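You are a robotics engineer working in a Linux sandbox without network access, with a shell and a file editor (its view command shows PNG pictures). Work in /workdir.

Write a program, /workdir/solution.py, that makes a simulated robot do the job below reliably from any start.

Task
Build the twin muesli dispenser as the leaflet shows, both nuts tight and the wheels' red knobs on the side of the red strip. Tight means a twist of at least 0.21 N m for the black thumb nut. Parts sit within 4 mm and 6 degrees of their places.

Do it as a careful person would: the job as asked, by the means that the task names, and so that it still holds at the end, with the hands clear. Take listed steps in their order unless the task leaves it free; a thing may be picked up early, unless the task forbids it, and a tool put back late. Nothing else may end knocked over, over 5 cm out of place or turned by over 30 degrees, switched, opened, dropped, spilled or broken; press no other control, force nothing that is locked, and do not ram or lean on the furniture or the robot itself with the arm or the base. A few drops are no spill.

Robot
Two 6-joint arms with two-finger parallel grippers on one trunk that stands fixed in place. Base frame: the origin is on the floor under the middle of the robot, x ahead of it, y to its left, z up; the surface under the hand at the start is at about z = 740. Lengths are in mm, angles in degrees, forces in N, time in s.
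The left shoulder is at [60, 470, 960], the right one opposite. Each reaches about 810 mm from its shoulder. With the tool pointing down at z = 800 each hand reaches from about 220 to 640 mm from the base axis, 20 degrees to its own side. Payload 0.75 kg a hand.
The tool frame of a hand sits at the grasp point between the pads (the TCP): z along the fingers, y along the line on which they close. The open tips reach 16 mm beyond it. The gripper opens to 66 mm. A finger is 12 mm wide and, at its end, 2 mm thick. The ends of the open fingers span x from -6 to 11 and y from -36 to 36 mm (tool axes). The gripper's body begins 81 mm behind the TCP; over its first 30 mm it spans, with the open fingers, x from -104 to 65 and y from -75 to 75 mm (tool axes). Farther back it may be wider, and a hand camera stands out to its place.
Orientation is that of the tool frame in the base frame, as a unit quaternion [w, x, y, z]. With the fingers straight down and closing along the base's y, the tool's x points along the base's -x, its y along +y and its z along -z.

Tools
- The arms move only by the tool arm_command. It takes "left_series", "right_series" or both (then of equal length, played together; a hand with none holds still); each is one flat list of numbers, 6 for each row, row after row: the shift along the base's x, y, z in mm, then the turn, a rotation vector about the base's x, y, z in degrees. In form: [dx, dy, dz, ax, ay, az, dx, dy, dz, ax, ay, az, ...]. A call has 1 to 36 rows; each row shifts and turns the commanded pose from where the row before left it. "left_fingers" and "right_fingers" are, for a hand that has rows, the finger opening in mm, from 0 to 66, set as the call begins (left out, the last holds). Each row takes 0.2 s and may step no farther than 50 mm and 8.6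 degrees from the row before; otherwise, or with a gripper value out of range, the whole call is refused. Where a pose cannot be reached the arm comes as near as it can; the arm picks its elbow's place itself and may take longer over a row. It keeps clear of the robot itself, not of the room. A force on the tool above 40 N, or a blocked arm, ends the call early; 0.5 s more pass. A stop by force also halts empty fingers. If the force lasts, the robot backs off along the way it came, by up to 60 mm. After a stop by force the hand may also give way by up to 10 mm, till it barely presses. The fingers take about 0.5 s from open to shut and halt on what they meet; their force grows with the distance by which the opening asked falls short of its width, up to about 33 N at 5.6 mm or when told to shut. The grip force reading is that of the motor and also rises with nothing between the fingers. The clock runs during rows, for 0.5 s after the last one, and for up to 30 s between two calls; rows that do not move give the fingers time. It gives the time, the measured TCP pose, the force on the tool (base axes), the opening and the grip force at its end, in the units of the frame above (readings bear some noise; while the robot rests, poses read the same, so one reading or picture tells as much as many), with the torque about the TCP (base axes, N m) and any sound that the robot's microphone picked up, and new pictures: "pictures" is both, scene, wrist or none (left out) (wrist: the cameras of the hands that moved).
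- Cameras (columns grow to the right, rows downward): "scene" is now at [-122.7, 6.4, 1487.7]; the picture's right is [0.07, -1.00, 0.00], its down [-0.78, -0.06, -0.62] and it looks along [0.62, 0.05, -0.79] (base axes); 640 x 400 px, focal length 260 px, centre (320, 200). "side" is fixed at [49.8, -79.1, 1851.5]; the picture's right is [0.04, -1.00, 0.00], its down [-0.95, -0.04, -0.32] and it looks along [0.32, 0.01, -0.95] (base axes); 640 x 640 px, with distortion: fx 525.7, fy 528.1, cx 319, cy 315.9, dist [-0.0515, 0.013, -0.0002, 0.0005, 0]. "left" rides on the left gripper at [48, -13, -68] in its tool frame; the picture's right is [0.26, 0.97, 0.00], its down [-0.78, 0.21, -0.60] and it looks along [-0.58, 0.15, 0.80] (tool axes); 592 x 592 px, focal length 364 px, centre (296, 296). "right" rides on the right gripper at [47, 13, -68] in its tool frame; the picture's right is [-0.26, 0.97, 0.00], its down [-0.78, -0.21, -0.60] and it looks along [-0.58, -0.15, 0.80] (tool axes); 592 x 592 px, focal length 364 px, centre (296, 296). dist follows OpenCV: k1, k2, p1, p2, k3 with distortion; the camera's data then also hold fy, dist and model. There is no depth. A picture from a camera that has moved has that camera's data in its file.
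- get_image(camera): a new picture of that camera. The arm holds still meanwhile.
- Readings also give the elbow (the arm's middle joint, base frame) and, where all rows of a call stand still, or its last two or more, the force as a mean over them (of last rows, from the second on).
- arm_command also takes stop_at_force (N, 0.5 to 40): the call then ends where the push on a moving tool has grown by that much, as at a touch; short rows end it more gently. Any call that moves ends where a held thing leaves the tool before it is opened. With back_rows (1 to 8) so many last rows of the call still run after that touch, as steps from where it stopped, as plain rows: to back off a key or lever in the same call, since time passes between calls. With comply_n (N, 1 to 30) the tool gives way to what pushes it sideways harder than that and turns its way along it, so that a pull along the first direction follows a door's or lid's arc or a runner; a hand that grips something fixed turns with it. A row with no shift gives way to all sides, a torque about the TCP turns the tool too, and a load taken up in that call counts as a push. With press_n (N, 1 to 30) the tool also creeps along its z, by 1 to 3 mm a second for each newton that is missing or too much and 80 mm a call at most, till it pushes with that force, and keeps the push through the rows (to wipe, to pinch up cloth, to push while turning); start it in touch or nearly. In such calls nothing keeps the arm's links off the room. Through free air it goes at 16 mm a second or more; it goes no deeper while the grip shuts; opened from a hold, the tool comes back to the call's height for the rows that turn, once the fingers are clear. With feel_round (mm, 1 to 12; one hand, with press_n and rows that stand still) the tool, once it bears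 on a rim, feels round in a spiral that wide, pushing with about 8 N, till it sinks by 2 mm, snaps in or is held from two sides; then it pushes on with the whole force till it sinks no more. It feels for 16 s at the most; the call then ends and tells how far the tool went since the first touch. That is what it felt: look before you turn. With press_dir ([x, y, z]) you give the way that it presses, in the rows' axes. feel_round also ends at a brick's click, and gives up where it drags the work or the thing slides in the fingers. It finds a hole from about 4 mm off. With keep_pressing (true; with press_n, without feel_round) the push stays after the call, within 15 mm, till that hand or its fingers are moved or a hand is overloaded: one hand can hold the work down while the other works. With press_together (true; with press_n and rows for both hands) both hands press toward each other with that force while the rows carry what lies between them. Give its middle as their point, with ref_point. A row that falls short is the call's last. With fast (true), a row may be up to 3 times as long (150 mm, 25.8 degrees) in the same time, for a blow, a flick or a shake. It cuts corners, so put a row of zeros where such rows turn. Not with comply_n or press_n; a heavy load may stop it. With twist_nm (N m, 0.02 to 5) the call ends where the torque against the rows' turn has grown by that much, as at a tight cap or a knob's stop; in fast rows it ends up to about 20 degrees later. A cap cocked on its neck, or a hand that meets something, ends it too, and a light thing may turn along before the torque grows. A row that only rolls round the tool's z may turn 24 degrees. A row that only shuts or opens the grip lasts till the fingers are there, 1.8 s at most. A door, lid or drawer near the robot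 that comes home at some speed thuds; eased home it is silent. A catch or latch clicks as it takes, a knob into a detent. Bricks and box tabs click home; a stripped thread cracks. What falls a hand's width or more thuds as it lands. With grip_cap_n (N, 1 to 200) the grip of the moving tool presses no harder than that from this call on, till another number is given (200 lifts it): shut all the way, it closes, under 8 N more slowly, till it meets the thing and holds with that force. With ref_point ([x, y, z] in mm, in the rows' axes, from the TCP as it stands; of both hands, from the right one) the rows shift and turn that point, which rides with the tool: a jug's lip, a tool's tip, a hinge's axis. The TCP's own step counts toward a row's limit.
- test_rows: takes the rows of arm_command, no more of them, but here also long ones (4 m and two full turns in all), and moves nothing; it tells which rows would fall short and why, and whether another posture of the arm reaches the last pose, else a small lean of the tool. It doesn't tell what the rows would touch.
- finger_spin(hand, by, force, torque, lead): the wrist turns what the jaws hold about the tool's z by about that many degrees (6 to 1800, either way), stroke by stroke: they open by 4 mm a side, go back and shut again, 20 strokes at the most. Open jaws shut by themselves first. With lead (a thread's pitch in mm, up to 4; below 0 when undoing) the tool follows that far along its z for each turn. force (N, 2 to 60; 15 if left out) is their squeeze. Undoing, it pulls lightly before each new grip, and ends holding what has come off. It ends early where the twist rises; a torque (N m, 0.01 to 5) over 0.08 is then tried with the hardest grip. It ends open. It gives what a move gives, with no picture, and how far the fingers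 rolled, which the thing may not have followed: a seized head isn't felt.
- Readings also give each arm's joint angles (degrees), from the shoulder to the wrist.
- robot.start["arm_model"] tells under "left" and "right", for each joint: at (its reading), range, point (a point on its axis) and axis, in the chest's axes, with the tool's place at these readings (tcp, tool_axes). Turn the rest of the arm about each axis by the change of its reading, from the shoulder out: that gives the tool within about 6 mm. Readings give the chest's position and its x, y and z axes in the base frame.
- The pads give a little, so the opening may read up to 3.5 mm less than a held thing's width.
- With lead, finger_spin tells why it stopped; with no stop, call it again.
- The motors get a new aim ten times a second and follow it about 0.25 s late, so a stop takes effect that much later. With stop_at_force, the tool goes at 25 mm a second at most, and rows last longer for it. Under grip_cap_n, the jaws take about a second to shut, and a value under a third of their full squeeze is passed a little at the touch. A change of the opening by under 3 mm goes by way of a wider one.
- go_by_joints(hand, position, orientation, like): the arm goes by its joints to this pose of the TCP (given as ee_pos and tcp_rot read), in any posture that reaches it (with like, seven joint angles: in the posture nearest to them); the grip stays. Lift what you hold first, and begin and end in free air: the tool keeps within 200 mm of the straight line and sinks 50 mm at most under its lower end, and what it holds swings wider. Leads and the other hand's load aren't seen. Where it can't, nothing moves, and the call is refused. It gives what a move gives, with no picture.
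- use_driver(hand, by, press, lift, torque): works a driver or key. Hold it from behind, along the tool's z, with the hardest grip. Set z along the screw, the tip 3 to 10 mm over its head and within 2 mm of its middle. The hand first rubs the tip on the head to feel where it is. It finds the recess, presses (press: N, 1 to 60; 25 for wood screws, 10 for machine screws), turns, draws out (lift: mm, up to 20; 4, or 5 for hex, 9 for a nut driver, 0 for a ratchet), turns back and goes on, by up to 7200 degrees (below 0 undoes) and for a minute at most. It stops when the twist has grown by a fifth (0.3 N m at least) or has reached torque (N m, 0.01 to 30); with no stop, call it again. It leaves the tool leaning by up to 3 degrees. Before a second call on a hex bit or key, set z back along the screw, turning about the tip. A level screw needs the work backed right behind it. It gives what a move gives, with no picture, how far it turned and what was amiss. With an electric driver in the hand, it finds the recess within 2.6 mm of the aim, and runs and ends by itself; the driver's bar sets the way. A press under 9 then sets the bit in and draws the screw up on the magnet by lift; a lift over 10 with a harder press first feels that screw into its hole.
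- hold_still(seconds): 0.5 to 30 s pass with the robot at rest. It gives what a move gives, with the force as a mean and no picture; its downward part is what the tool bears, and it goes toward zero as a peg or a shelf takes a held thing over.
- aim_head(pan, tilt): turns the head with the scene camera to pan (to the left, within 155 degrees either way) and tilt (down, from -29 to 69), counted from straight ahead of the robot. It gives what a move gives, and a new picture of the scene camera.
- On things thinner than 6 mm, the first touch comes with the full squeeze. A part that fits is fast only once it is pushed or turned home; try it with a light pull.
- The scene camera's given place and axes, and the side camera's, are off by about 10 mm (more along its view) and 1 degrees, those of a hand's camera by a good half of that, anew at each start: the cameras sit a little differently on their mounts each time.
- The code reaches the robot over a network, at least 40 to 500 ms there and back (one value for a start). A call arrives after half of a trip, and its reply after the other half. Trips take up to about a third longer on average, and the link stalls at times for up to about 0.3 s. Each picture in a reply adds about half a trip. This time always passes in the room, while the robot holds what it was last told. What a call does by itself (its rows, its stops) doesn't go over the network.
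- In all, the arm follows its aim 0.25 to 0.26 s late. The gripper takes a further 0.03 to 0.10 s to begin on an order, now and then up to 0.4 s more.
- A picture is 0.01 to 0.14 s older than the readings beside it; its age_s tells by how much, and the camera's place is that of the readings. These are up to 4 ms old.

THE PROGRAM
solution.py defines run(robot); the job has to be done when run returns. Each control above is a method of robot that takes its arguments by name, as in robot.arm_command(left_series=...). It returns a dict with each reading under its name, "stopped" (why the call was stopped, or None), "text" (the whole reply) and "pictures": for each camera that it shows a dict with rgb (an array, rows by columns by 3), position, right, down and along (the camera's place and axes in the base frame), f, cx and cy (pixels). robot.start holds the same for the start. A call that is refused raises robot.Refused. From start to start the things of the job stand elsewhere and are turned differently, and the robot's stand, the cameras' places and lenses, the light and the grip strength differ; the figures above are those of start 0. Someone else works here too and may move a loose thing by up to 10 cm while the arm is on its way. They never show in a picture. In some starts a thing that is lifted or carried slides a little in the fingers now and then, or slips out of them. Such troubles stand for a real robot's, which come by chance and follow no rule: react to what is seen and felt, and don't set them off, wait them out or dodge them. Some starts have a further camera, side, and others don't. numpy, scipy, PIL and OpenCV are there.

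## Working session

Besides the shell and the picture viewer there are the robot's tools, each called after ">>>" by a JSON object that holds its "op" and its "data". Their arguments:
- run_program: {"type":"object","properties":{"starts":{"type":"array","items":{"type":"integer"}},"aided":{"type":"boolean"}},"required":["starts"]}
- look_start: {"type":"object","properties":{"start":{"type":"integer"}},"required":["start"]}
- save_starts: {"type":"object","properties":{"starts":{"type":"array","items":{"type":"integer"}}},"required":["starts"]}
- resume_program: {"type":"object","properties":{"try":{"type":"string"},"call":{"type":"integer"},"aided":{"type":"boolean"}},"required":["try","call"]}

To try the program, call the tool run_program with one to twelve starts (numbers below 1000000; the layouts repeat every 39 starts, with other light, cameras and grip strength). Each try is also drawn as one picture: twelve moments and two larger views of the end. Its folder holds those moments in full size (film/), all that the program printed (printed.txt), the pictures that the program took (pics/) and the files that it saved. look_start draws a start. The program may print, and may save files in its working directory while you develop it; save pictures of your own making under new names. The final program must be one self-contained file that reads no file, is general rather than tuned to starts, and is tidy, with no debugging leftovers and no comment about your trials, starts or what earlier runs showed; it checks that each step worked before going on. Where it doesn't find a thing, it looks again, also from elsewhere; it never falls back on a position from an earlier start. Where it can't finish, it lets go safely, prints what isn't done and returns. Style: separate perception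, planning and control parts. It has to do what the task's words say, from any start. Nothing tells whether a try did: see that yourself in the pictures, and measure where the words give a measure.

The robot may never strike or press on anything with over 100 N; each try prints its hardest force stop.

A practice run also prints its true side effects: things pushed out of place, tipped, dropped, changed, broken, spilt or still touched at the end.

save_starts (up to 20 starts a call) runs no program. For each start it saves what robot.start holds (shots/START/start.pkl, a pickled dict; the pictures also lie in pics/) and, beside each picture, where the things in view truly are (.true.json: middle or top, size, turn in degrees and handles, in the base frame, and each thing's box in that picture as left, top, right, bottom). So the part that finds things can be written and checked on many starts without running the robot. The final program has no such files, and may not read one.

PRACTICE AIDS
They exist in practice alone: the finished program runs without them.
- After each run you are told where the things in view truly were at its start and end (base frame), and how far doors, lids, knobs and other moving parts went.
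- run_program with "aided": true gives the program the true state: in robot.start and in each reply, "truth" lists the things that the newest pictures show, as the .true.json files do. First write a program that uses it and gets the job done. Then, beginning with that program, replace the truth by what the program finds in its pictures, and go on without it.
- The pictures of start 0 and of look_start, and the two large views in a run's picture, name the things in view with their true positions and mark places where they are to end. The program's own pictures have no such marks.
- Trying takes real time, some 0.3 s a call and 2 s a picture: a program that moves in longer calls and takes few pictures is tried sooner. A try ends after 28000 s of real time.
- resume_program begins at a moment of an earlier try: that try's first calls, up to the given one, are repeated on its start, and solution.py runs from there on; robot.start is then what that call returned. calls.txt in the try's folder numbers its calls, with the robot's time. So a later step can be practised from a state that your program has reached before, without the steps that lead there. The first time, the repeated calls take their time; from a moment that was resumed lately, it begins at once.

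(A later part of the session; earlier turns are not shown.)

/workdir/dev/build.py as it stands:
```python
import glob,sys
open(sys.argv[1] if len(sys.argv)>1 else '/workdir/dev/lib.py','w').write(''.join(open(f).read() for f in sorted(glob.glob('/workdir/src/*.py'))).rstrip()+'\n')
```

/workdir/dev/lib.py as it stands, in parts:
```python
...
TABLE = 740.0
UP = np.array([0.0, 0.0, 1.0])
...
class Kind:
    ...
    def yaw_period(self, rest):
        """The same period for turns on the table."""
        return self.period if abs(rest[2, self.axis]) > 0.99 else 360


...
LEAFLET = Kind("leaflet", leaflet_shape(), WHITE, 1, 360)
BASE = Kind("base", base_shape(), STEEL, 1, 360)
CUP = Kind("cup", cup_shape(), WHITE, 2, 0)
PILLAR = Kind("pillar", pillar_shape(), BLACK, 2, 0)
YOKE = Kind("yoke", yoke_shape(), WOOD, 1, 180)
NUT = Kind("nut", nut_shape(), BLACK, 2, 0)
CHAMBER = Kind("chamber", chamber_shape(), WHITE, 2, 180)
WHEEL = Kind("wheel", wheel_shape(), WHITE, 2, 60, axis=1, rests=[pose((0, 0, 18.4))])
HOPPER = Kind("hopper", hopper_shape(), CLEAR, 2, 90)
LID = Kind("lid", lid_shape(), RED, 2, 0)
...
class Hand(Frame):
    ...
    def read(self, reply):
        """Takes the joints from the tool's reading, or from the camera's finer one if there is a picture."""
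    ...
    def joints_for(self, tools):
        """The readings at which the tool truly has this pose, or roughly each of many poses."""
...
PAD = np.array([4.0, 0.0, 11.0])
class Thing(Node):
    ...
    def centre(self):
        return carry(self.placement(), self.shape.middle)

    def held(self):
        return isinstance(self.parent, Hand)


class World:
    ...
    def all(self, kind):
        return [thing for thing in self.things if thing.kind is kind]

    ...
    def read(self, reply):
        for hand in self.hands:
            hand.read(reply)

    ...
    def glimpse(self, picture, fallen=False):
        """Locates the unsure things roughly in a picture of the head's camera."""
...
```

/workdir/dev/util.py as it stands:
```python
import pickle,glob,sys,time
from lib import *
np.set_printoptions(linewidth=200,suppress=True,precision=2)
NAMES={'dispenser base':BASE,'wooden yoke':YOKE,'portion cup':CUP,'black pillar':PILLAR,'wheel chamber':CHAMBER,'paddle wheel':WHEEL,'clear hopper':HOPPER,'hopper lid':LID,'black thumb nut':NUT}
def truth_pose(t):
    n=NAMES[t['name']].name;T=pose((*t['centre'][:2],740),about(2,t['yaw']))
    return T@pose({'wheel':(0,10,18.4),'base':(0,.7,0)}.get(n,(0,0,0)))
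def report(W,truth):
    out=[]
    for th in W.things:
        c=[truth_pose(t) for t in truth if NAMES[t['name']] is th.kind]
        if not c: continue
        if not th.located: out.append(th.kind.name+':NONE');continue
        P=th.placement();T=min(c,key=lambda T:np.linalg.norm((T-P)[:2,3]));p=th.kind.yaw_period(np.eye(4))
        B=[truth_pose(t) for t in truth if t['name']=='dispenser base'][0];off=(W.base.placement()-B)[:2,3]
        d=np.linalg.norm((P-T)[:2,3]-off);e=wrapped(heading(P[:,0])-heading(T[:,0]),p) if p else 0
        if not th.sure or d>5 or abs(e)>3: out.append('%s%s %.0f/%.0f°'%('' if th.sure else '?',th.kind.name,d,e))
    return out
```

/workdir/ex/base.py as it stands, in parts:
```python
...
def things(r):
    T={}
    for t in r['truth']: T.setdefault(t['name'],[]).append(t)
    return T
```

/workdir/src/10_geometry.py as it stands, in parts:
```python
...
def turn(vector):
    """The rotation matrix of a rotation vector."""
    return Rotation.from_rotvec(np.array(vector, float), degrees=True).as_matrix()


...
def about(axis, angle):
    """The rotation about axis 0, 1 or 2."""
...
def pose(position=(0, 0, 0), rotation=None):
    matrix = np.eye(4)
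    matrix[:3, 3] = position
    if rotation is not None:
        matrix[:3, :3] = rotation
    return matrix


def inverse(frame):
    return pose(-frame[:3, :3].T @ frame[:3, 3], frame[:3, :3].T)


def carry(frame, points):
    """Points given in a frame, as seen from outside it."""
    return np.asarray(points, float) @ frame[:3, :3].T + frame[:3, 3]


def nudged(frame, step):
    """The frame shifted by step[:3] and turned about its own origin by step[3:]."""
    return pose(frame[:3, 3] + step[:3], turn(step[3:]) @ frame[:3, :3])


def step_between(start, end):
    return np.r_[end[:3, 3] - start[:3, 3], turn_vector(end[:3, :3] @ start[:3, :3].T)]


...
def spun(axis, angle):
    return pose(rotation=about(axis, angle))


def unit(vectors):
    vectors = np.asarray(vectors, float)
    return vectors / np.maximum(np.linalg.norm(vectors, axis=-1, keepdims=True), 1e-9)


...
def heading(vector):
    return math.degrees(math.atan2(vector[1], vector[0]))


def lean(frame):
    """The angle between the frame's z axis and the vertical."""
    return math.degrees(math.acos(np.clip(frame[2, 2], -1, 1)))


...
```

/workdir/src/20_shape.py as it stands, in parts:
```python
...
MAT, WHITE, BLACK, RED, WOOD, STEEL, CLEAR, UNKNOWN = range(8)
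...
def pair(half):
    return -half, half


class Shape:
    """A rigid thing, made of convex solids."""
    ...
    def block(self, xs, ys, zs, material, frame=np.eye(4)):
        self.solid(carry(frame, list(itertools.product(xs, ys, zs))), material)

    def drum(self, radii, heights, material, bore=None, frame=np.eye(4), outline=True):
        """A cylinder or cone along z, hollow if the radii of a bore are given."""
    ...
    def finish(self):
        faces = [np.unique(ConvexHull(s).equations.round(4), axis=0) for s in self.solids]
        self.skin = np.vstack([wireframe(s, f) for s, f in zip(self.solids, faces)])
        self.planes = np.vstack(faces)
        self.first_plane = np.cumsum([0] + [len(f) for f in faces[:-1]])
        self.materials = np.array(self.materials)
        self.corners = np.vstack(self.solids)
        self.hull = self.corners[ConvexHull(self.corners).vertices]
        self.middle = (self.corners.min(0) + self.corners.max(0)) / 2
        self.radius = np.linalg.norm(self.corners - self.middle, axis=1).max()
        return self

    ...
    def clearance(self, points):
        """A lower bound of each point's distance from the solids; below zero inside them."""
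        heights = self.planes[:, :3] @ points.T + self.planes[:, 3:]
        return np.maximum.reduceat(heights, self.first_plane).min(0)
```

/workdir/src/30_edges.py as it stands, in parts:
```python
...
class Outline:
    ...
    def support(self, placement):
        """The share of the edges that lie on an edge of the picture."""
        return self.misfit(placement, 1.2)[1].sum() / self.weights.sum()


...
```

```bash
cd /workdir && cat > src/50_grips.py <<'E'
# ---------------------------------------------------------------------------
# Planning: the leaflet's steps, and the ways to hold each part
# ---------------------------------------------------------------------------

DOWN = np.diag([-1.0, 1.0, -1.0])
TILTS = (0, 10, 20, 30, 40, 50, 60, -10, -20, -30, -40, -50)


@dataclass(eq=False)
class Step:
    """A step of the leaflet: a kind of part, and its places on the base."""
    kind: Kind
    support: Kind
    offsets: tuple
    height: float
    entry: float
    play: float
    guides: list


STEPS = [
    Step(CUP, BASE, pair(50), 13.8, 5.1, 1.5, [(0, 0, 0)]),
    Step(PILLAR, BASE, pair(135), 13.8, 108.2, 0.5, [(0, 0, 0), (0, 0, 40)]),
    Step(YOKE, BASE, (0,), 93.8, 28.2, 0.7, [(-135, 0, 0), (135, 0, 0)]),
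    Step(NUT, BASE, pair(135), 103.8, 18.2, 0.3, [(0, 0, 0), (0, 0, 15)]),
    Step(CHAMBER, YOKE, pair(50), 91.5, 12.3, 1.3, [(-17, -17, 0), (17, 17, 0)]),
    Step(WHEEL, CHAMBER, pair(50), 131.3, 55.2, 1.5, [(0, -26, 0), (0, 26, 0)]),
    Step(HOPPER, CHAMBER, pair(50), 157.4, 8.1, 1.3, [(-23, -23, 0), (23, 23, 0)]),
    Step(LID, HOPPER, pair(50), 257.3, 8.1, 3.0, [(0, 0, 0)]),
]


@dataclass(eq=False)
class Goal:
    """Where a part is to go: a pose on its support, or on the table if it has none."""
    local: np.ndarray
    turns: list
    step: Step = None
    support: Thing = None

    def placement(self):
        return self.local if self.support is None else self.support.placement() @ self.local

    def entry(self):
        """The height above the goal at which the part first meets what guides it."""
        return self.step.entry if self.step else 0.0


@dataclass(eq=False)
class Grip:
    """The tool's pose in a part's frame, the part's width there and the opening that passes over it."""
    tool: np.ndarray
    width: float
    opening: float
    cost: float
    drop: float = 0.0


def grips(point, yaws, width, opening, cost=0.0, best_tilt=10, drop=0.0, frame=np.eye(4)):
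    """Grips from above with the pads at this point, tilted about the line on which they close."""
    return [Grip(frame @ pose(point, about(2, yaw) @ about(1, -tilt) @ DOWN) @ pose(-PAD), width, opening,
                 cost + ((tilt - best_tilt) / (40 if tilt > best_tilt else 25)) ** 2, drop)
            for yaw in yaws for tilt in TILTS]


GRIPS = {
    CUP: grips((0, 0, 28), [0], 52.5, 66),
    PILLAR: grips((0, 0, 64), [0], 23.6, 44),
    YOKE: [grip for x in (0, -20, 20) for grip in grips((x, 0, 8.5), [0], 57.6, 66, abs(x) / 10)],
    NUT: grips((0, 0, 11.5), [0], 29.4, 48, best_tilt=0),
    CHAMBER: grips((0, 0, 58), [90], 55.8, 66),
    WHEEL: [grip for roll in range(0, 60, 15) for drop in (0, 15)
            for grip in grips((0, -46, 0), pair(90), 29.0, 46, drop / 5, drop=drop, frame=spun(1, roll))],
    HOPPER: [grip for angle in range(0, 90, 15)
             for grip in grips((0, 39.5, 97), (0, 180), 3.0, 26, frame=spun(2, angle))],
    LID: grips((0, 0, 22), [0], 20.8, 42),
}


E
cat > src/55_planner.py <<'E'
# ---------------------------------------------------------------------------
# Planning: free postures and routes
# ---------------------------------------------------------------------------

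def trunk_shape():
    shape = Shape()
    shape.block((-100, 170), pair(620), (700, 836), BLACK)
    for side in pair(470):
        shape.drum((100, 70), (836, 900), BLACK, frame=pose((60, side, 0)), outline=False)
    return shape.finish()


TRUNK = trunk_shape()


def gap_between(one, other, limit):
    """Roughly the distance between two bodies, each a shape and a pose; the limit if it is more."""
    apart = np.linalg.norm(carry(one[1], one[0].middle) - carry(other[1], other[0].middle))
    if apart < one[0].radius + other[0].radius + limit:
        for (shape, placement), (solid, frame) in (one, other), (other, one):
            points = carry(inverse(frame) @ placement, shape.skin)
            points = points[np.all((points > solid.low - limit) & (points < solid.high + limit), 1)]
            if len(points):
                limit = min(limit, solid.clearance(points).min())
    return limit


def height_of(body):
    return carry(body[1], body[0].hull)[:, 2].min() - TABLE


def backed(tools, distance):
    return tools @ pose((0, 0, -distance))


def lifted(frames, height):
    return pose(height * UP) @ frames


@dataclass
class Transfer:
    """A hand, its grip in the part's frame, and the turn of the part at its goal."""
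    cost: float
    hand: Hand
    grip: Grip
    tool: np.ndarray
    turn: np.ndarray


class Planner:
    HOVER, LIFT, ABOVE = 55.0, 35.0, 18.0

    def __init__(self, world):
        self.world = world
        self.random = np.random.default_rng(0)

    def obstacles(self, ignored=None):
        return [(thing.shape, thing.placement()) for thing in self.world.things
                if thing.located and not thing.held() and thing is not ignored]

    def gap(self, hand, joints, opening, obstacles, limit, load=None):
        """How near an arm in this posture, or its load, comes to the obstacles, the table or the trunk."""
        jaws, gripper, forearm, _ = hand.bodies(joints, opening)
        bodies = [jaws, gripper, forearm] + ([(load.shape, jaws[1] @ load.local)] if load else [])
        limit = min(limit, height_of(jaws) + 10, *map(height_of, bodies[1:]))
        for body, obstacle in itertools.product(bodies, obstacles + [(TRUNK, np.eye(4))]):
            if limit > 0:
                limit = gap_between(body, obstacle, limit)
        return limit

    def strain(self, hand, tools):
        """For each row of tool poses, the cost of its worst posture; infinite if one is out of reach."""
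        joints = hand.joints_for(tools)
        room = hand.linkage.room(joints)
        tilt = np.degrees(np.arccos(np.clip(-tools[..., 2, 2], -1, 1)))
        cost = (np.maximum(25 - room, 0) / 14) ** 2 + (tilt / 35) ** 2 + (joints[..., 5] / 200) ** 2
        return np.where(room > 0, cost + (joints[..., 3] / 90) ** 2, np.inf).max(-1)

    def cheapest(self, hand, stations, costs, parts, opening, obstacles):
        """The cost and index of the best row of tool poses around a part, with tight places costing more."""
        best = np.inf, None
        for index in np.argsort(costs):
            if costs[index] >= best[0]:
                break
            gap = 12.0
            for tool in stations[index]:
                joints = hand.joints_for(tool)
                gap = self.gap(hand, joints, opening, obstacles, gap) if gap > 2 else gap
            jaws, gripper = hand.bodies(hand.joints_for(stations[index][0]), opening)[:2]
            if gap > 2 and height_of(jaws) > 1 and min(gap_between(jaws, parts[index], 4) + 3,
                                                       gap_between(gripper, parts[index], 4)) >= 4:
                best = min(best, (costs[index] + ((12 - gap) / 6) ** 2, index), key=lambda option: option[0])
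        return best

    def pick_stations(self, tools):
        return np.stack([tools, backed(tools, self.HOVER / 2), backed(tools, self.HOVER), lifted(tools, self.LIFT)], 1)

    def place_stations(self, tools, goal, grip):
        tools = lifted(tools, grip.drop)
        top = lifted(tools, goal.entry() + self.ABOVE - grip.drop)
        return np.stack([tools, backed(tools, self.HOVER / 2), backed(tools, self.HOVER), top], 1)

    def placing(self, hand, thing, grip, tool, goal):
        """The cost and the index of the best turn at the goal, for a tool at this pose in the part's frame."""
        poses = goal.placement() @ np.array(goal.turns)
        stations = self.place_stations(poses @ tool, goal, grip)
        parts = [(thing.shape, lifted(placement, grip.drop)) for placement in poses]
        return self.cheapest(hand, stations, self.strain(hand, stations), parts, grip.opening, self.obstacles(thing))

    def transfer(self, thing, goal, placement=None, limit=np.inf):
        """The best way to bring a part from its place to a goal with one grip; None if there is none."""
        placement = thing.placement() if placement is None else placement
        twins, poses = np.array(thing.kind.twins()), goal.placement() @ np.array(goal.turns)
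        options, best = [], None
        for hand, grip in itertools.product(self.world.hands, GRIPS[thing.kind]):
            stations = self.pick_stations(placement @ twins @ grip.tool)
            costs = self.strain(hand, stations)
            if np.isfinite(costs.min()):
                least = self.strain(hand, self.place_stations(poses @ grip.tool, goal, grip)).min()
                options.append((grip.cost + costs.min() + least, hand, grip, stations, costs))
        obstacles, parts = self.obstacles(thing), [(thing.shape, placement)] * len(twins)
        for bound, hand, grip, stations, costs in sorted(options, key=lambda option: option[0]):
            if bound >= limit:
                break
            picking, twin = self.cheapest(hand, stations, costs, parts, grip.opening, obstacles)
            if twin is not None:
                placing, turn_index = self.placing(hand, thing, grip, grip.tool, goal)
                if grip.cost + picking + placing < limit:
                    limit = grip.cost + picking + placing
                    best = Transfer(limit, hand, grip, twins[twin] @ grip.tool, goal.turns[turn_index])
        return best

    def free_spots(self, thing):
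        """Places on the table, amid the things, where this one could stand clear of the others."""
        hull = ConvexHull([other.placement()[:2, 3] for other in self.world.things if other.located]).equations
        obstacles = self.obstacles(thing)
        spots = [np.array([x, y, TABLE]) for x in range(240, 600, 30) for y in range(-480, 481, 30)]
        spots = np.array([spot for spot in spots if (hull[:, :2] @ spot[:2] + hull[:, 2]).max() < 10])
        for shape, placement in obstacles:
            footprint = ConvexHull(carry(placement, shape.hull)[:, :2]).equations
            needed = np.ptp(thing.shape.hull, axis=0)[:2].min() / 2 + 22
            spots = spots[(spots[:, :2] @ footprint[:, :2].T + footprint[:, 2]).max(1) > needed]
        return spots

    def relay(self, thing, goal, limit):
        """A place on the table by way of which a part gets to its goal for less than the limit, or None."""
        def shoulder_near(point):
            return min((hand.linkage.shoulder for hand in self.world.hands), key=lambda s: np.linalg.norm(s - point))

        ends = thing.centre(), goal.placement()[:3, 3]
        spots = sorted(self.free_spots(thing), key=lambda spot: sum(
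            max(np.linalg.norm(spot - shoulder_near(end)), 480) ** 2 for end in ends))
        rest, obstacles, best = thing.kind.rests[0], self.obstacles(thing), None
        for spot in spots[:4] + spots[4:60:5]:
            for yaw in np.arange(0, thing.kind.yaw_period(rest) or 1, 30):
                placement = pose(spot, about(2, yaw)) @ rest
                if min(gap_between((thing.shape, placement), other, 15) for other in obstacles) < 15:
                    continue
                stop = Goal(placement, thing.kind.twins())
                onward = self.transfer(thing, goal, placement, limit)
                first = onward and self.transfer(thing, stop, limit=limit - onward.cost)
                if first:
                    best, limit = stop, first.cost + onward.cost - 0.3
        return best

    def viewpoint(self, hand, spot, tried=()):
        """The cost and posture of a look at a spot from a direction other than those tried, and the direction."""
        ray = hand.camera.local[:3, :3] @ unit((0, -0.3, 1))
        tools = np.array([pose(spot, about(2, yaw) @ about(1, -tilt) @ DOWN) @ pose(-hand.camera.local[:3, 3] - far * ray)
                          for yaw in range(0, 360, 20) for tilt in range(-40, 21, 10) for far in (280, 340)])
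        rays, postures = tools[:, :3, :3] @ ray, hand.joints_for(tools)
        costs = 0.5 * self.strain(hand, tools[:, None]) + 8 * np.maximum(rays[:, 2] + 0.9, 0)
        costs += np.linalg.norm(postures - hand.joints, axis=1) / 150
        for direction in tried:
            costs += 20 * np.maximum(rays @ direction - 0.8, 0)
        obstacles = self.obstacles()
        for index in np.argsort(costs)[:np.isfinite(costs).sum()]:
            if self.gap(hand, postures[index], 66, obstacles, 35, self.world.load(hand)) >= 35:
                return costs[index], postures[index], rays[index]
        return np.inf, None, None

    def route(self, hand, end, opening):
        """Postures that lead clear of everything from the present one to the end; None if none are found."""
        start, load, obstacles = hand.joints, self.world.load(hand), self.obstacles()

        def gap(joints, limit):
            return self.gap(hand, joints, opening, obstacles, limit, load)

        ends = [(hand.tool(joints)[:3, 3], gap(joints, 22) - 3) for joints in (start, end)]

        def free(path):
            for a, b in zip(path, path[1:]):
                count = math.ceil(np.abs((b - a) * (10, 10, 9, 4, 4, 3)).sum() / 22)
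                for joints in self.random.permutation(np.linspace(a, b, count + 1)[1:]):
                    place = hand.tool(joints)[:3, 3]
                    needed = min(22, *(near + 0.15 * np.linalg.norm(place - point) for point, near in ends))
                    if hand.linkage.room(joints) < -8 or gap(joints, 22) < needed:
                        return False
            return True

        def raised_by(joints, angle):
            return np.clip(joints + angle * np.array([0, -1, 0.2, 0, 0.8, 0]), hand.linkage.LOWEST, hand.linkage.HIGHEST)

        if free([start, end]):
            return [end]
        angles = sorted(itertools.product((0, 5, 10, 16, 24, 34), repeat=2), key=lambda both_ends: max(both_ends) * 3 + sum(both_ends))
        for first, last in angles[1:]:
            path = [start, raised_by(start, first), raised_by(end, last), end]
            if free(path):
                return path[1:]
        for _ in range(150):
            vias = [raised_by(joints + self.random.normal(0, (7, 5, 12, 12, 12, 15)), self.random.uniform(0, 35))
                    for joints in (start, end)]
            if free([start, *vias, end]):
                return [*vias, end]
        return None


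E
cat > src/60_arm.py <<'E'
# ---------------------------------------------------------------------------
# Control: driving the soft joints onto their aims
# ---------------------------------------------------------------------------

class Setback(Exception):
    """Something did not go as planned."""


class Servo:
    """Learns how far each joint rests from its command: by a sag, and by friction against its last motion."""

    SAG = np.array([0.0, 0.20, 0.12, 0.15, 0.17, 0.0])
    FRICTION = np.array([0.12, 0.12, 0.43, 0.22, 0.25, 0.22])
    LOADED_FRICTION = np.array([0.0, 0.12, 0.0, 0.0, 0.12, 0.0])

    def __init__(self, linkage):
        self.linkage = linkage
        self.learned = np.zeros((6, 2))
        self.covariance = np.tile(np.diag([0.15, 0.07]) ** 2, (6, 1, 1))

    def lag(self, joints, ways):
        loads = self.linkage.loads(joints)
        friction = np.maximum(self.FRICTION + self.LOADED_FRICTION * np.abs(loads) + self.learned[:, 1], 0.02)
        return self.SAG * loads + self.learned[:, 0] - ways * friction

    def commands(self, start, postures):
        """The joint commands that lead through the postures, and the way that each joint moves last."""
        commands, ways, reached = [], np.zeros(6), start
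        for joints in postures:
            moving = np.abs(joints - reached) > 0.015
            ways, reached = np.where(moving, np.sign(joints - reached), ways), np.where(moving, joints, reached)
            commands.append(joints - self.lag(joints, ways))
        return commands, ways

    def loosen(self, sag, friction=0.0):
        self.covariance += np.diag([sag, friction]) ** 2

    def learn(self, start, aim, reached, ways, noise):
        travel = math.sqrt(np.linalg.norm(aim - start))
        self.loosen(0.015 + 0.014 * travel, 0.005 + 0.003 * travel)
        for k in np.nonzero(ways)[0]:
            slopes = np.array([1.0, -ways[k]])
            shared = self.covariance[k] @ slopes
            gain = shared / (slopes @ shared + noise ** 2)
            self.learned[k] += gain * np.clip(reached[k] - aim[k], -0.6, 0.6)
            self.covariance[k] -= np.outer(gain, shared)


class Arm:
    """Moves one hand. Its aims are true poses, as the world's belief has them."""

    def __init__(self, robot, world, hand):
        self.robot, self.world, self.hand, self.linkage = robot, world, hand, hand.linkage
        self.servo = Servo(hand.linkage)
        self.command, self.exact = None, False
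        self.picture = None

    def call(self, control, **arguments):
        """Uses one of the robot's controls and takes in its readings."""
        try:
            reply = getattr(self.robot, control)(**arguments)
        except self.robot.Refused as refusal:
            raise Setback(f"the robot refused a call ({refusal})") from None
        self.world.read(reply)
        self.picture = (reply.get("pictures") or {}).get(self.hand.name)
        return reply

    def assume_command(self):
        """After a motion of the robot's own, the command is only known to lie near the readings."""
        self.command = self.linkage.tool(self.hand.joints - self.servo.lag(self.hand.joints, 0))
        self.exact = False
        self.servo.loosen(0.2)

    def synchronise(self):
        """In free air, sets the command anew by an absolute move to where the hand is."""
        if not self.exact:
            self.assume_command()
            quaternion = np.roll(Rotation.from_matrix(self.command[:3, :3]).as_quat(), 1)
            like = np.insert(self.hand.joints * self.linkage.senses, 2, 0.0)
            self.call("go_by_joints", hand=self.hand.name, position=self.command[:3, 3].tolist(),
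                      orientation=quaternion.tolist(), like=like.tolist())
            self.exact = True

    def play(self, commands, opening=None, picture=False, **options):
        """Sends joint commands, one for each row. Gives the last reply."""
        name = self.hand.name
        if opening is not None:
            options[f"{name}_fingers"] = opening
        for first in range(0, len(commands), 36):
            poses = [self.command] + [self.linkage.tool(joints) for joints in commands[first:first + 36]]
            rows = np.concatenate([step_between(a, b) for a, b in zip(poses, poses[1:])])
            pictures = "wrist" if picture and first + 36 >= len(commands) else "none"
            reply = self.call("arm_command", **{f"{name}_series": rows.tolist()}, pictures=pictures, **options)
            self.command = poses[-1]
            if reply["stopped"]:
                self.assume_command()
                break
        return reply

    def paced(self, waypoints, pace):
        """Postures along the waypoints, so many mm a row at most, easing in and out."""
        path = [self.hand.joints]
        for joints in waypoints:
            path += list(np.linspace(path[-1], joints, math.ceil(np.abs(joints - path[-1]).max() / 3) + 2)[1:])
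        tools = [self.linkage.tool(joints) for joints in path]
        steps = np.array([step_between(a, b) for a, b in zip(tools, tools[1:])])
        turning = np.maximum(np.linalg.norm(steps[:, 3:], axis=1), np.abs(np.diff(path, axis=0)).max(1))
        rows = np.maximum(np.linalg.norm(steps[:, :3], axis=1) / pace, turning / min(7.0, pace / 3))
        marks = np.r_[0, np.cumsum(rows + 1e-9)]
        for count in itertools.count(1):
            speeds = np.minimum(np.minimum(np.arange(1, count + 1), np.arange(count, 0, -1)) * max(0.34, 5 / pace), 1)
            if speeds.sum() >= marks[-1]:
                reached = np.cumsum(speeds) / speeds.sum() * marks[-1]
                return list(np.transpose([np.interp(reached, marks, column) for column in np.transpose(path)]))

    def follow(self, waypoints, pace, opening=None, picture=False, free=True):
        """Moves through postures. In free air it learns from where it ends, and leaves the joints at ease."""
        start, aim = self.hand.joints, waypoints[-1]
        commands, ways = self.servo.commands(start, self.paced(waypoints, pace))
        reply = self.play(commands + commands[-1:] * 2 + [aim - self.servo.lag(aim, 0)], opening, picture)
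        if reply["stopped"]:
            raise Setback(f"the {self.hand.name} arm was stopped ({reply['stopped']})")
        if free:
            if np.linalg.norm(step_between(self.hand.tool(aim), self.hand.placement())[:3]) > 15:
                self.assume_command()
                raise Setback(f"the {self.hand.name} arm fell short of its aim")
            self.servo.learn(start, aim, self.hand.joints, ways, 0.025 if picture else 0.05)

    def line(self, tool, pace, opening=None, picture=False, free=True):
        """Moves the tool straight to a pose."""
        here = self.hand.placement()
        step = step_between(here, tool)
        shares = np.linspace(0, 1, math.ceil(np.linalg.norm(step) / 8) + 2)[1:]
        waypoints = [self.hand.joints_for(nudged(here, share * step)) for share in shares]
        if min(map(self.linkage.room, waypoints)) < min(-7, self.linkage.room(self.hand.joints) - 1):
            raise Setback(f"the {self.hand.name} arm cannot reach its aim")
        self.follow(waypoints, pace, opening, picture, free)

    def set_fingers(self, opening, picture=False):
        """Opens or shuts the fingers while the joints are at ease."""
        self.play([self.hand.joints - self.servo.lag(self.hand.joints, 0)] * 4, opening, picture)

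    def look(self, *focus, fallen=False):
        """Measures things in the newest picture of this hand. Gives those seen."""
        if self.picture is None:
            self.set_fingers(None, picture=True)
        picture, self.picture = self.picture, None
        return self.world.look(self.hand, picture, focus, fallen)


E
python - <<'E'
s=open('/workdir/src/20_shape.py').read()
s=s.replace('''        self.middle = (self.corners.min(0) + self.corners.max(0)) / 2
''','''        self.low, self.high = self.corners.min(0), self.corners.max(0)
        self.middle = (self.low + self.high) / 2
''')
open('/workdir/src/20_shape.py','w').write(s)
E
export OMP_NUM_THREADS=1; python dev/build.py && cd dev && cat > t_plan.py <<'E'
from util import *
def setup(k):
    st=pickle.load(open(f'/workdir/shots/{k}/start.pkl','rb'));W=World(st)
    import json
    truth={}
    for f in glob.glob(f'/workdir/shots/{k}/pics/*.true.json'):
        j=json.load(open(f));j=j['things'] if isinstance(j,dict) else j
        for t in j: truth[(t['name'],*t['centre'])]=t
    for t in truth.values():
        th=[x for x in W.all(NAMES[t['name']]) if not x.located][0];th.local=truth_pose(t);th.located=th.sure=True
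    lf=W.all(LEAFLET)[0];lf.local=pose((max(650,W.base.local[0,3]+150),0,740));lf.located=True
    return W
def main(k):
    W=setup(k);P=Planner(W);txt='%2d b%s '%(k,np.r_[W.base.local[:2,3],heading(W.base.local[:,0])].round().astype(int));t0=time.time();done=set()
    for step in STEPS:
        txt+='| '+step.kind.name[:2]
        for off in step.offsets:
            g=Goal(pose((off,0,step.height)),[spun(1,a) for a in range(0,360,15)] if step.kind is WHEEL else step.kind.twins(),step,W.base)
            ths=[t for t in W.all(step.kind) if t.located and t not in done]
            if not ths: txt+=' ?';continue
            oth=[o for o in step.offsets if o!=off]
            def d(t,o): return np.linalg.norm(t.centre()-carry(W.base.local,(o,0,0)))**2
            th=ths[0] if len(ths)==1 or d(ths[0],off)+d(ths[1],oth[0])<d(ths[1],off)+d(ths[0],oth[0]) else ths[1]
            tr=P.transfer(th,g)
            if tr is None or tr.cost>14:
                stop=P.relay(th,g,40 if tr is None else tr.cost-3)
                if stop is not None: txt+=' R';th.local=stop.local;tr=P.transfer(th,g)
            if tr is None: txt+=' FAIL'
            else:
                tool=g.placement()@tr.turn@tr.grip.tool;z=tr.grip.tool[:3,2];tilt=(1 if tr.grip.tool[2,0]<0 else -1)*(180-lean(tool))
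                txt+=' %s%+.0f%s:%.0f'%(tr.hand.name[0],tilt,'d' if tr.grip.drop else '',tr.cost)
            th.local=g.placement();done.add(th)
    print(txt,'%.0fs'%(time.time()-t0),flush=True)
if __name__=='__main__':
    for a in sys.argv[1:]: main(int(a))
E
(python t_plan.py $(seq 0 2 28) > ../tmp/o1.txt 2>&1 & python t_plan.py $(seq 1 2 27) > ../tmp/o2.txt 2>&1; wait); cat ../tmp/o1.txt ../tmp/o2.txt
```

```text
Still running in the background as job /tmp/bash_jobs.1000/eefb6a5c2e0c (pid 2624).
```

```bash
cd /workdir; cat tmp/o1.txt tmp/o2.txt
```

```text
 0 b[412 -42 -87] | cu l+10:1 r-0:0| pi r+30:3 r-0:0| yo r+10:0| nu l+20:4 r+10:1| ch l+10:1 r+10:1| wh l-15:2 r+20:2| ho l+20:1 r+10:0| li l+20:2 r+10:0 5s
 2 b[420 -29 -91] | cu l+20:1 r+10:1| pi l-0:0 r+20:1| yo r+10:0| nu l-0:1 FAIL| ch l+10:0 r-0:0| wh l-10:1 r+20:2| ho l+20:1 r+10:0| li l+20:1 r+10:1 35s
 4 b[437  26 -89] | cu l+20:1 r+10:1| pi l+40:7 r+10:1| yo l+10:1| nu l-0:1 r-0:1| ch l+30:4 r+10:1| wh l+20:1 r-10:1| ho l+10:0 r+20:1| li l+20:1 r+20:2 6s
 6 b[475  55 -83] | cu l+10:0 r+20:2| pi l+30:4 r+10:1| yo l+10:1| nu l-0:1 r+10:2| ch l+10:0 r+30:3| wh l-10:1 r+25:1| ho l+10:1 r+30:2| li l+20:1 r+40:4 5s
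 8 b[487 -59 -91] | cu l+20:2 r+10:0| pi l+10:0 r-0:0| yo r+10:1| nu l+30:5 r+10:4| ch l+30:4 r+10:0| wh l+25:2 r+18:2| ho l+30:2 r+10:0| li l+40:4 r+20:1 6s
10 b[518 -77 120] | cu r+10:1 l+30:4| pi r+20:1 l+10:0| yo l+40:6| nu r+10:2 l+10:2| ch r+10:1 R r+20:1| wh r+48d:10 l-45:3| ho r+20:2 l+40:4| li r+30:2 l+40:4 13s
12 b[480  47 -90] | cu l+10:0 r+20:2| pi l+10:1 r+10:0| yo FAIL| nu l+20:5 r+10:1| ch l+10:0 r+30:2| wh l+18:2 r-18:2| ho l+10:0 r+30:2| li l+20:1 r+30:3 7s
14 b[522 -15  88] | cu r+20:2 l+20:2| pi r+10:0 l+10:0| yo r+30:4| nu FAIL l+10:2| ch FAIL l+30:3| wh r-45:4 l+48d:11| ho r+20:2 l+30:2| li r+30:2 l+40:4 24s
16 b[460 -32 -90] | cu l+20:1 r+10:0| pi r+40:5 r-0:0| yo r+20:1| nu l-0:1 r-10:1| ch l-20:4 r+10:1| wh l+20:1 r-15:3| ho l+20:1 r+10:0| li l+30:2 r+20:1 8s
18 b[510 138 -88] | cu l+10:1 FAIL| pi l+20:2 r+30:3| yo l+10:0| nu FAIL r+20:9| ch l-0:0 R l+20:2| wh l+18:2 r+46:4| ho l+20:2 R l+30:2| li l+10:1 r+60:10 36s
20 b[471  25 -90] | cu l+10:1 r+20:1| pi l-0:0 r+20:1| yo l+20:1| nu l-0:1 r-0:1| ch l+20:3 r+20:1| wh l+18:3 r-10:1| ho l+20:1 r+20:1| li l+20:1 r+30:2 6s
22 b[418 -35 -88] | cu l+10:1 r-0:0| pi l-0:0 r+30:3| yo r+10:0| nu l+20:5 r-0:1| ch l+10:1 r+10:2| wh l-15:3 r+20:1| ho l+20:1 r+10:0| li l+20:1 r+10:1 6s
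24 b[468  55  62] | cu r+20:1 l+10:0| pi r-0:0 l+10:0| yo l+10:1| nu r-0:1 l-0:1| ch R l+20:1 l+10:1| wh r-31:2 l+46:5| ho r+30:2 l+20:1| li r+30:3 l+20:1 9s
26 b[467  56 -87] | cu l+10:0 r+20:2| pi l+30:4 r+40:6| yo l+10:0| nu l+20:3 r+10:2| ch l+10:0 r+30:4| wh l+18:2 r+18:2| ho l+10:0 r+30:2| li l+20:1 r+30:3 6s
28 b[433  -7 -90] | cu l+10:1 r+10:0| pi l+10:0 r+10:0| yo r+10:1| nu l-0:1 l+40:9| ch l+10:0 r+10:1| wh l+20:1 r+20:1| ho l+20:1 r+10:0| li l+20:1 r+20:1 5s
 1 b[469 -55 -90] | cu l+30:5 r+10:0| pi l+10:0 r+10:0| yo r+20:1| nu l+10:2 r+20:7| ch l-30:5 r+10:1| wh l+25:2 r+18:3| ho l+30:2 r+10:0| li l+30:3 r+20:1 6s
 3 b[465 -55 -92] | cu r+30:3 r+10:0| pi l+10:0 r-0:0| yo r+10:0| nu l+10:2 r-0:1| ch l+30:2 r-0:0| wh l+25:1 r+10d:7| ho l+30:3 r+10:0| li l+30:3 r+20:1 8s
 5 b[498  57 -91] | cu l+30:4 r+20:3| pi l+20:2 r+10:0| yo l+20:2| nu l-0:1 r+10:2| ch l+20:1 FAIL| wh l-10:1 r+25:2| ho l+20:1 r+30:3| li l+20:1 r+40:4 10s
 7 b[467 -33 -84] | cu l+20:1 r+10:1| pi l+10:0 r-0:0| yo r+10:1| nu l-0:1 r+30:6| ch l+20:2 r+10:0| wh l+20:2 r+20:2| ho l+20:2 r+10:1| li l+30:2 r+20:1 5s
 9 b[483  30 -90] | cu l+10:1 r+20:2| pi l+10:0 r+10:0| yo l+20:2| nu FAIL r-0:1| ch l+10:0 r+20:2| wh l-10:1 r+20:1| ho l+20:1 r+30:3| li l+20:1 r+30:2 27s
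11 b[562  50  92] | cu r+40:7 l+20:2| pi r+30:2 l+10:0| yo l+30:6| nu r+20:3 l+10:1| ch R r+50:7 l+20:3| wh r+48d:11 l+46:4| ho r+40:5 l+30:2| li FAIL l+30:3 9s
13 b[461 -53  93] | cu r+10:0 l+20:2| pi r-0:0 l+10:0| yo r+10:1| nu r-0:1 l+40:11| ch r-0:0 l-20:4| wh FAIL l-45:3| ho r+10:0 l+30:2| li r+20:1 l+30:3 296s
15 b[482  36 -89] | cu l+10:0 r+20:2| pi l+10:0 r+10:0| yo l+20:1| nu l-10:1 FAIL| ch FAIL r+30:4| wh l+20:2 r+20:2| ho l+20:1 r+30:2| li l+20:1 r+30:3 27s
```

```bash
cd /workdir; kill -- -$(cat /tmp/bash_jobs.1000/eefb6a5c2e0c/pid) 2>/dev/null; cat tmp/o2.txt | tail -n +9; export OMP_NUM_THREADS=1; cd dev; cat > mk_leaf.py <<'E'
from util import *
out={}
for k in range(29):
    st=pickle.load(open(f'/workdir/shots/{k}/start.pkl','rb'));W=World(st)
    W.things=[W.all(LEAFLET)[0]];W.glimpse(st['pictures']['scene']);out[k]=W.things[0].local if W.things[0].located else None
    print(k,None if out[k] is None else np.r_[out[k][:2,3],heading(out[k][:,0])].round(),end='; ')
pickle.dump(out,open('../tmp/leaf.pkl','wb'))
E
timeout 400 python mk_leaf.py
```

```text
0 [657. -14.  -3.]; 1 None; 2 None; 3 [639. -61.   0.]; 4 None; 5 None; 6 None; 7 None; 8 None; 9 None; 10 None; 11 None; 12 [440.  95.  -5.]; 13 [687. -87.   7.]; 14 None; 15 [705. 115.  -6.]; 16 None; 17 None; 18 None; 19 [708. -17.  -9.]; 20 [674. -45. -13.]; 21 [639.  76.   5.]; 22 [633. 159.   1.]; 23 None; 24 [627.   1.   6.]; 25 None; 26 None; 27 None; 28 [601.  38.   1.]; 
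```

```bash
cd /workdir/dev; export OMP_NUM_THREADS=1; python - <<'E'
s=open('t_plan.py').read()
s=s.replace("lf.local=pose((max(650,W.base.local[0,3]+150),0,740));lf.located=True","""LF={0:(647,-23,-3),1:(669,-55,7),10:(694,-26,8),11:(711,138,5),13:(686,-84,7),14:(746,-33,0),18:(752,49,-8),21:(611,62,7),24:(642,24,8),25:(676,161,3),27:(717,-6,-2),5:(695,-5,1)}
    x,y,a=LF.get(k,(max([640]+[t.local[0,3]+65 for t in W.things if t.located and abs(t.local[1,3])<230]),0,0));lf.local=pose((x,y,740),about(2,a));lf.located=True""")
s=s.replace("""            if tr is None or tr.cost>14:
                stop=P.relay""","""            if tr is None:
                obs=P.obstacles(th);tw=np.array(th.kind.twins());pk=[];pl=[]
                for h in W.hands:
                    a=b=c=np.inf
                    for gr in GRIPS[th.kind]:
                        st=P.pick_stations(th.placement()@tw@gr.tool);co=P.strain(h,st);c=min(c,co.min())
                        a=min(a,P.cheapest(h,st,co,[(th.shape,th.placement())]*len(tw),gr.opening,obs)[0]);b=min(b,P.placing(h,th,gr,gr.tool,g)[0])
                    pk.append('%.0f(%.0f)'%(a,c));pl.append('%.0f'%b)
                txt+=' <%s pick %s place %s>'%(th.centre()[:2].round(),pk,pl)
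            if 0:
                stop=P.relay""")
open('t_plan.py','w').write(s)
E
(timeout 500 python t_plan.py $(seq 0 2 28) > ../tmp/o1.txt 2>&1 & timeout 500 python t_plan.py $(seq 1 2 27) > ../tmp/o2.txt 2>&1; wait); cat ../tmp/o1.txt ../tmp/o2.txt | grep FAIL | sed 's/ [lr][+-][0-9d]*:[0-9]\b//g'
```

```text
 2 b[420 -29 -91] | cu| pi| yo| nu <[533.  -8.] pick ['inf(3)', 'inf(2)'] place ['5', '1']> FAIL| ch| wh| ho| li 12s
10 b[518 -77 120] | cu| pi| yo| nu| ch <[592. 150.] pick ['3(3)', 'inf(inf)'] place ['inf', '0']> FAIL| wh r+48d:10| ho| li 7s
12 b[480  47 -90] | cu| pi| yo <[595.  85.] pick ['inf(inf)', 'inf(inf)'] place ['0', '2']> FAIL| nu| ch| wh| ho| li 9s
14 b[522 -15  88] | cu| pi| yo| nu <[637. -74.] pick ['inf(inf)', 'inf(4)'] place ['8', '1']> FAIL| ch <[ 640. -191.] pick ['inf(inf)', 'inf(inf)'] place ['7', '1']> FAIL| wh l+48d:11| ho| li 10s
18 b[510 138 -88] | cu <[665. -63.] pick ['inf(inf)', 'inf(5)'] place ['0', '5']> FAIL| pi| yo| nu <[618.  66.] pick ['inf(3)', 'inf(inf)'] place ['1', 'inf']> FAIL| ch <[ 561. -150.] pick ['inf(inf)', '1(1)'] place ['0', 'inf']> FAIL| wh| ho <[ 539. -348.] pick ['inf(inf)', '0(0)'] place ['0', 'inf']> FAIL| li r+60:10 24s
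24 b[468  55  62] | cu| pi| yo| nu| ch <[ 460. -201.] pick ['inf(inf)', '0(0)'] place ['0', 'inf']> FAIL| wh| ho| li 11s
 5 b[498  57 -91] | cu| pi| yo| nu| ch <[621. -74.] pick ['inf(inf)', 'inf(inf)'] place ['1', '2']> FAIL| wh| ho| li 6s
 9 b[483  30 -90] | cu| pi| yo| nu <[617.   7.] pick ['inf(7)', 'inf(inf)'] place ['1', '7']> FAIL| ch| wh| ho| li 13s
11 b[562  50  92] | cu| pi| yo| nu| ch <[ 441. -229.] pick ['inf(inf)', '0(0)'] place ['4', '3']> FAIL| wh r+48d:11| ho| li 8s
13 b[461 -53  93] | cu| pi| yo| nu l+40:11| ch| wh <[603. -61.] pick ['inf(inf)', 'inf(4)'] place ['inf', '1']> FAIL| ho| li 14s
15 b[482  36 -89] | cu| pi| yo| nu <[610. -72.] pick ['inf(inf)', 'inf(3)'] place ['4', '1']> FAIL| ch <[613.  60.] pick ['inf(inf)', 'inf(inf)'] place ['0', 'inf']> FAIL| wh| ho| li 11s
17 b[476  30 -93] | cu| pi| yo| nu <[580. -22.] pick ['inf(5)', 'inf(3)'] place ['1', '8']> FAIL| ch| wh <[608. 199.] pick ['3(2)', 'inf(inf)'] place ['0', '1']> FAIL <[ 644. -169.] pick ['inf(inf)', '3(3)'] place ['1', '0']> FAIL| ho| li 46s
21 b[377 105 -97] | cu| pi| yo <[221.  98.] pick ['inf(0)', 'inf(0)'] place ['0', '1']> FAIL| nu| ch| wh <[219. 318.] pick ['inf(0)', 'inf(inf)'] place ['0', '2']> FAIL| ho| li 30s
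23 b[422 -72 -83] | cu| pi| yo| nu| ch <[516. 236.] pick ['0(0)', 'inf(inf)'] place ['1', '0']> FAIL| wh| ho| li 7s
25 b[478 114 -94] | cu| pi| yo| nu| ch <[598. -60.] pick ['inf(inf)', 'inf(4)'] place ['0', '6']> FAIL| wh <[ 654. -157.] pick ['inf(inf)', '4(4)'] place ['0', '1']> FAIL| ho| li 28s
27 b[484  21 -89] | cu| pi| yo| nu l+50:12| ch| wh <[ 620. -104.] pick ['inf(inf)', '5(4)'] place ['1', '0']> FAIL| ho| li 17s
```

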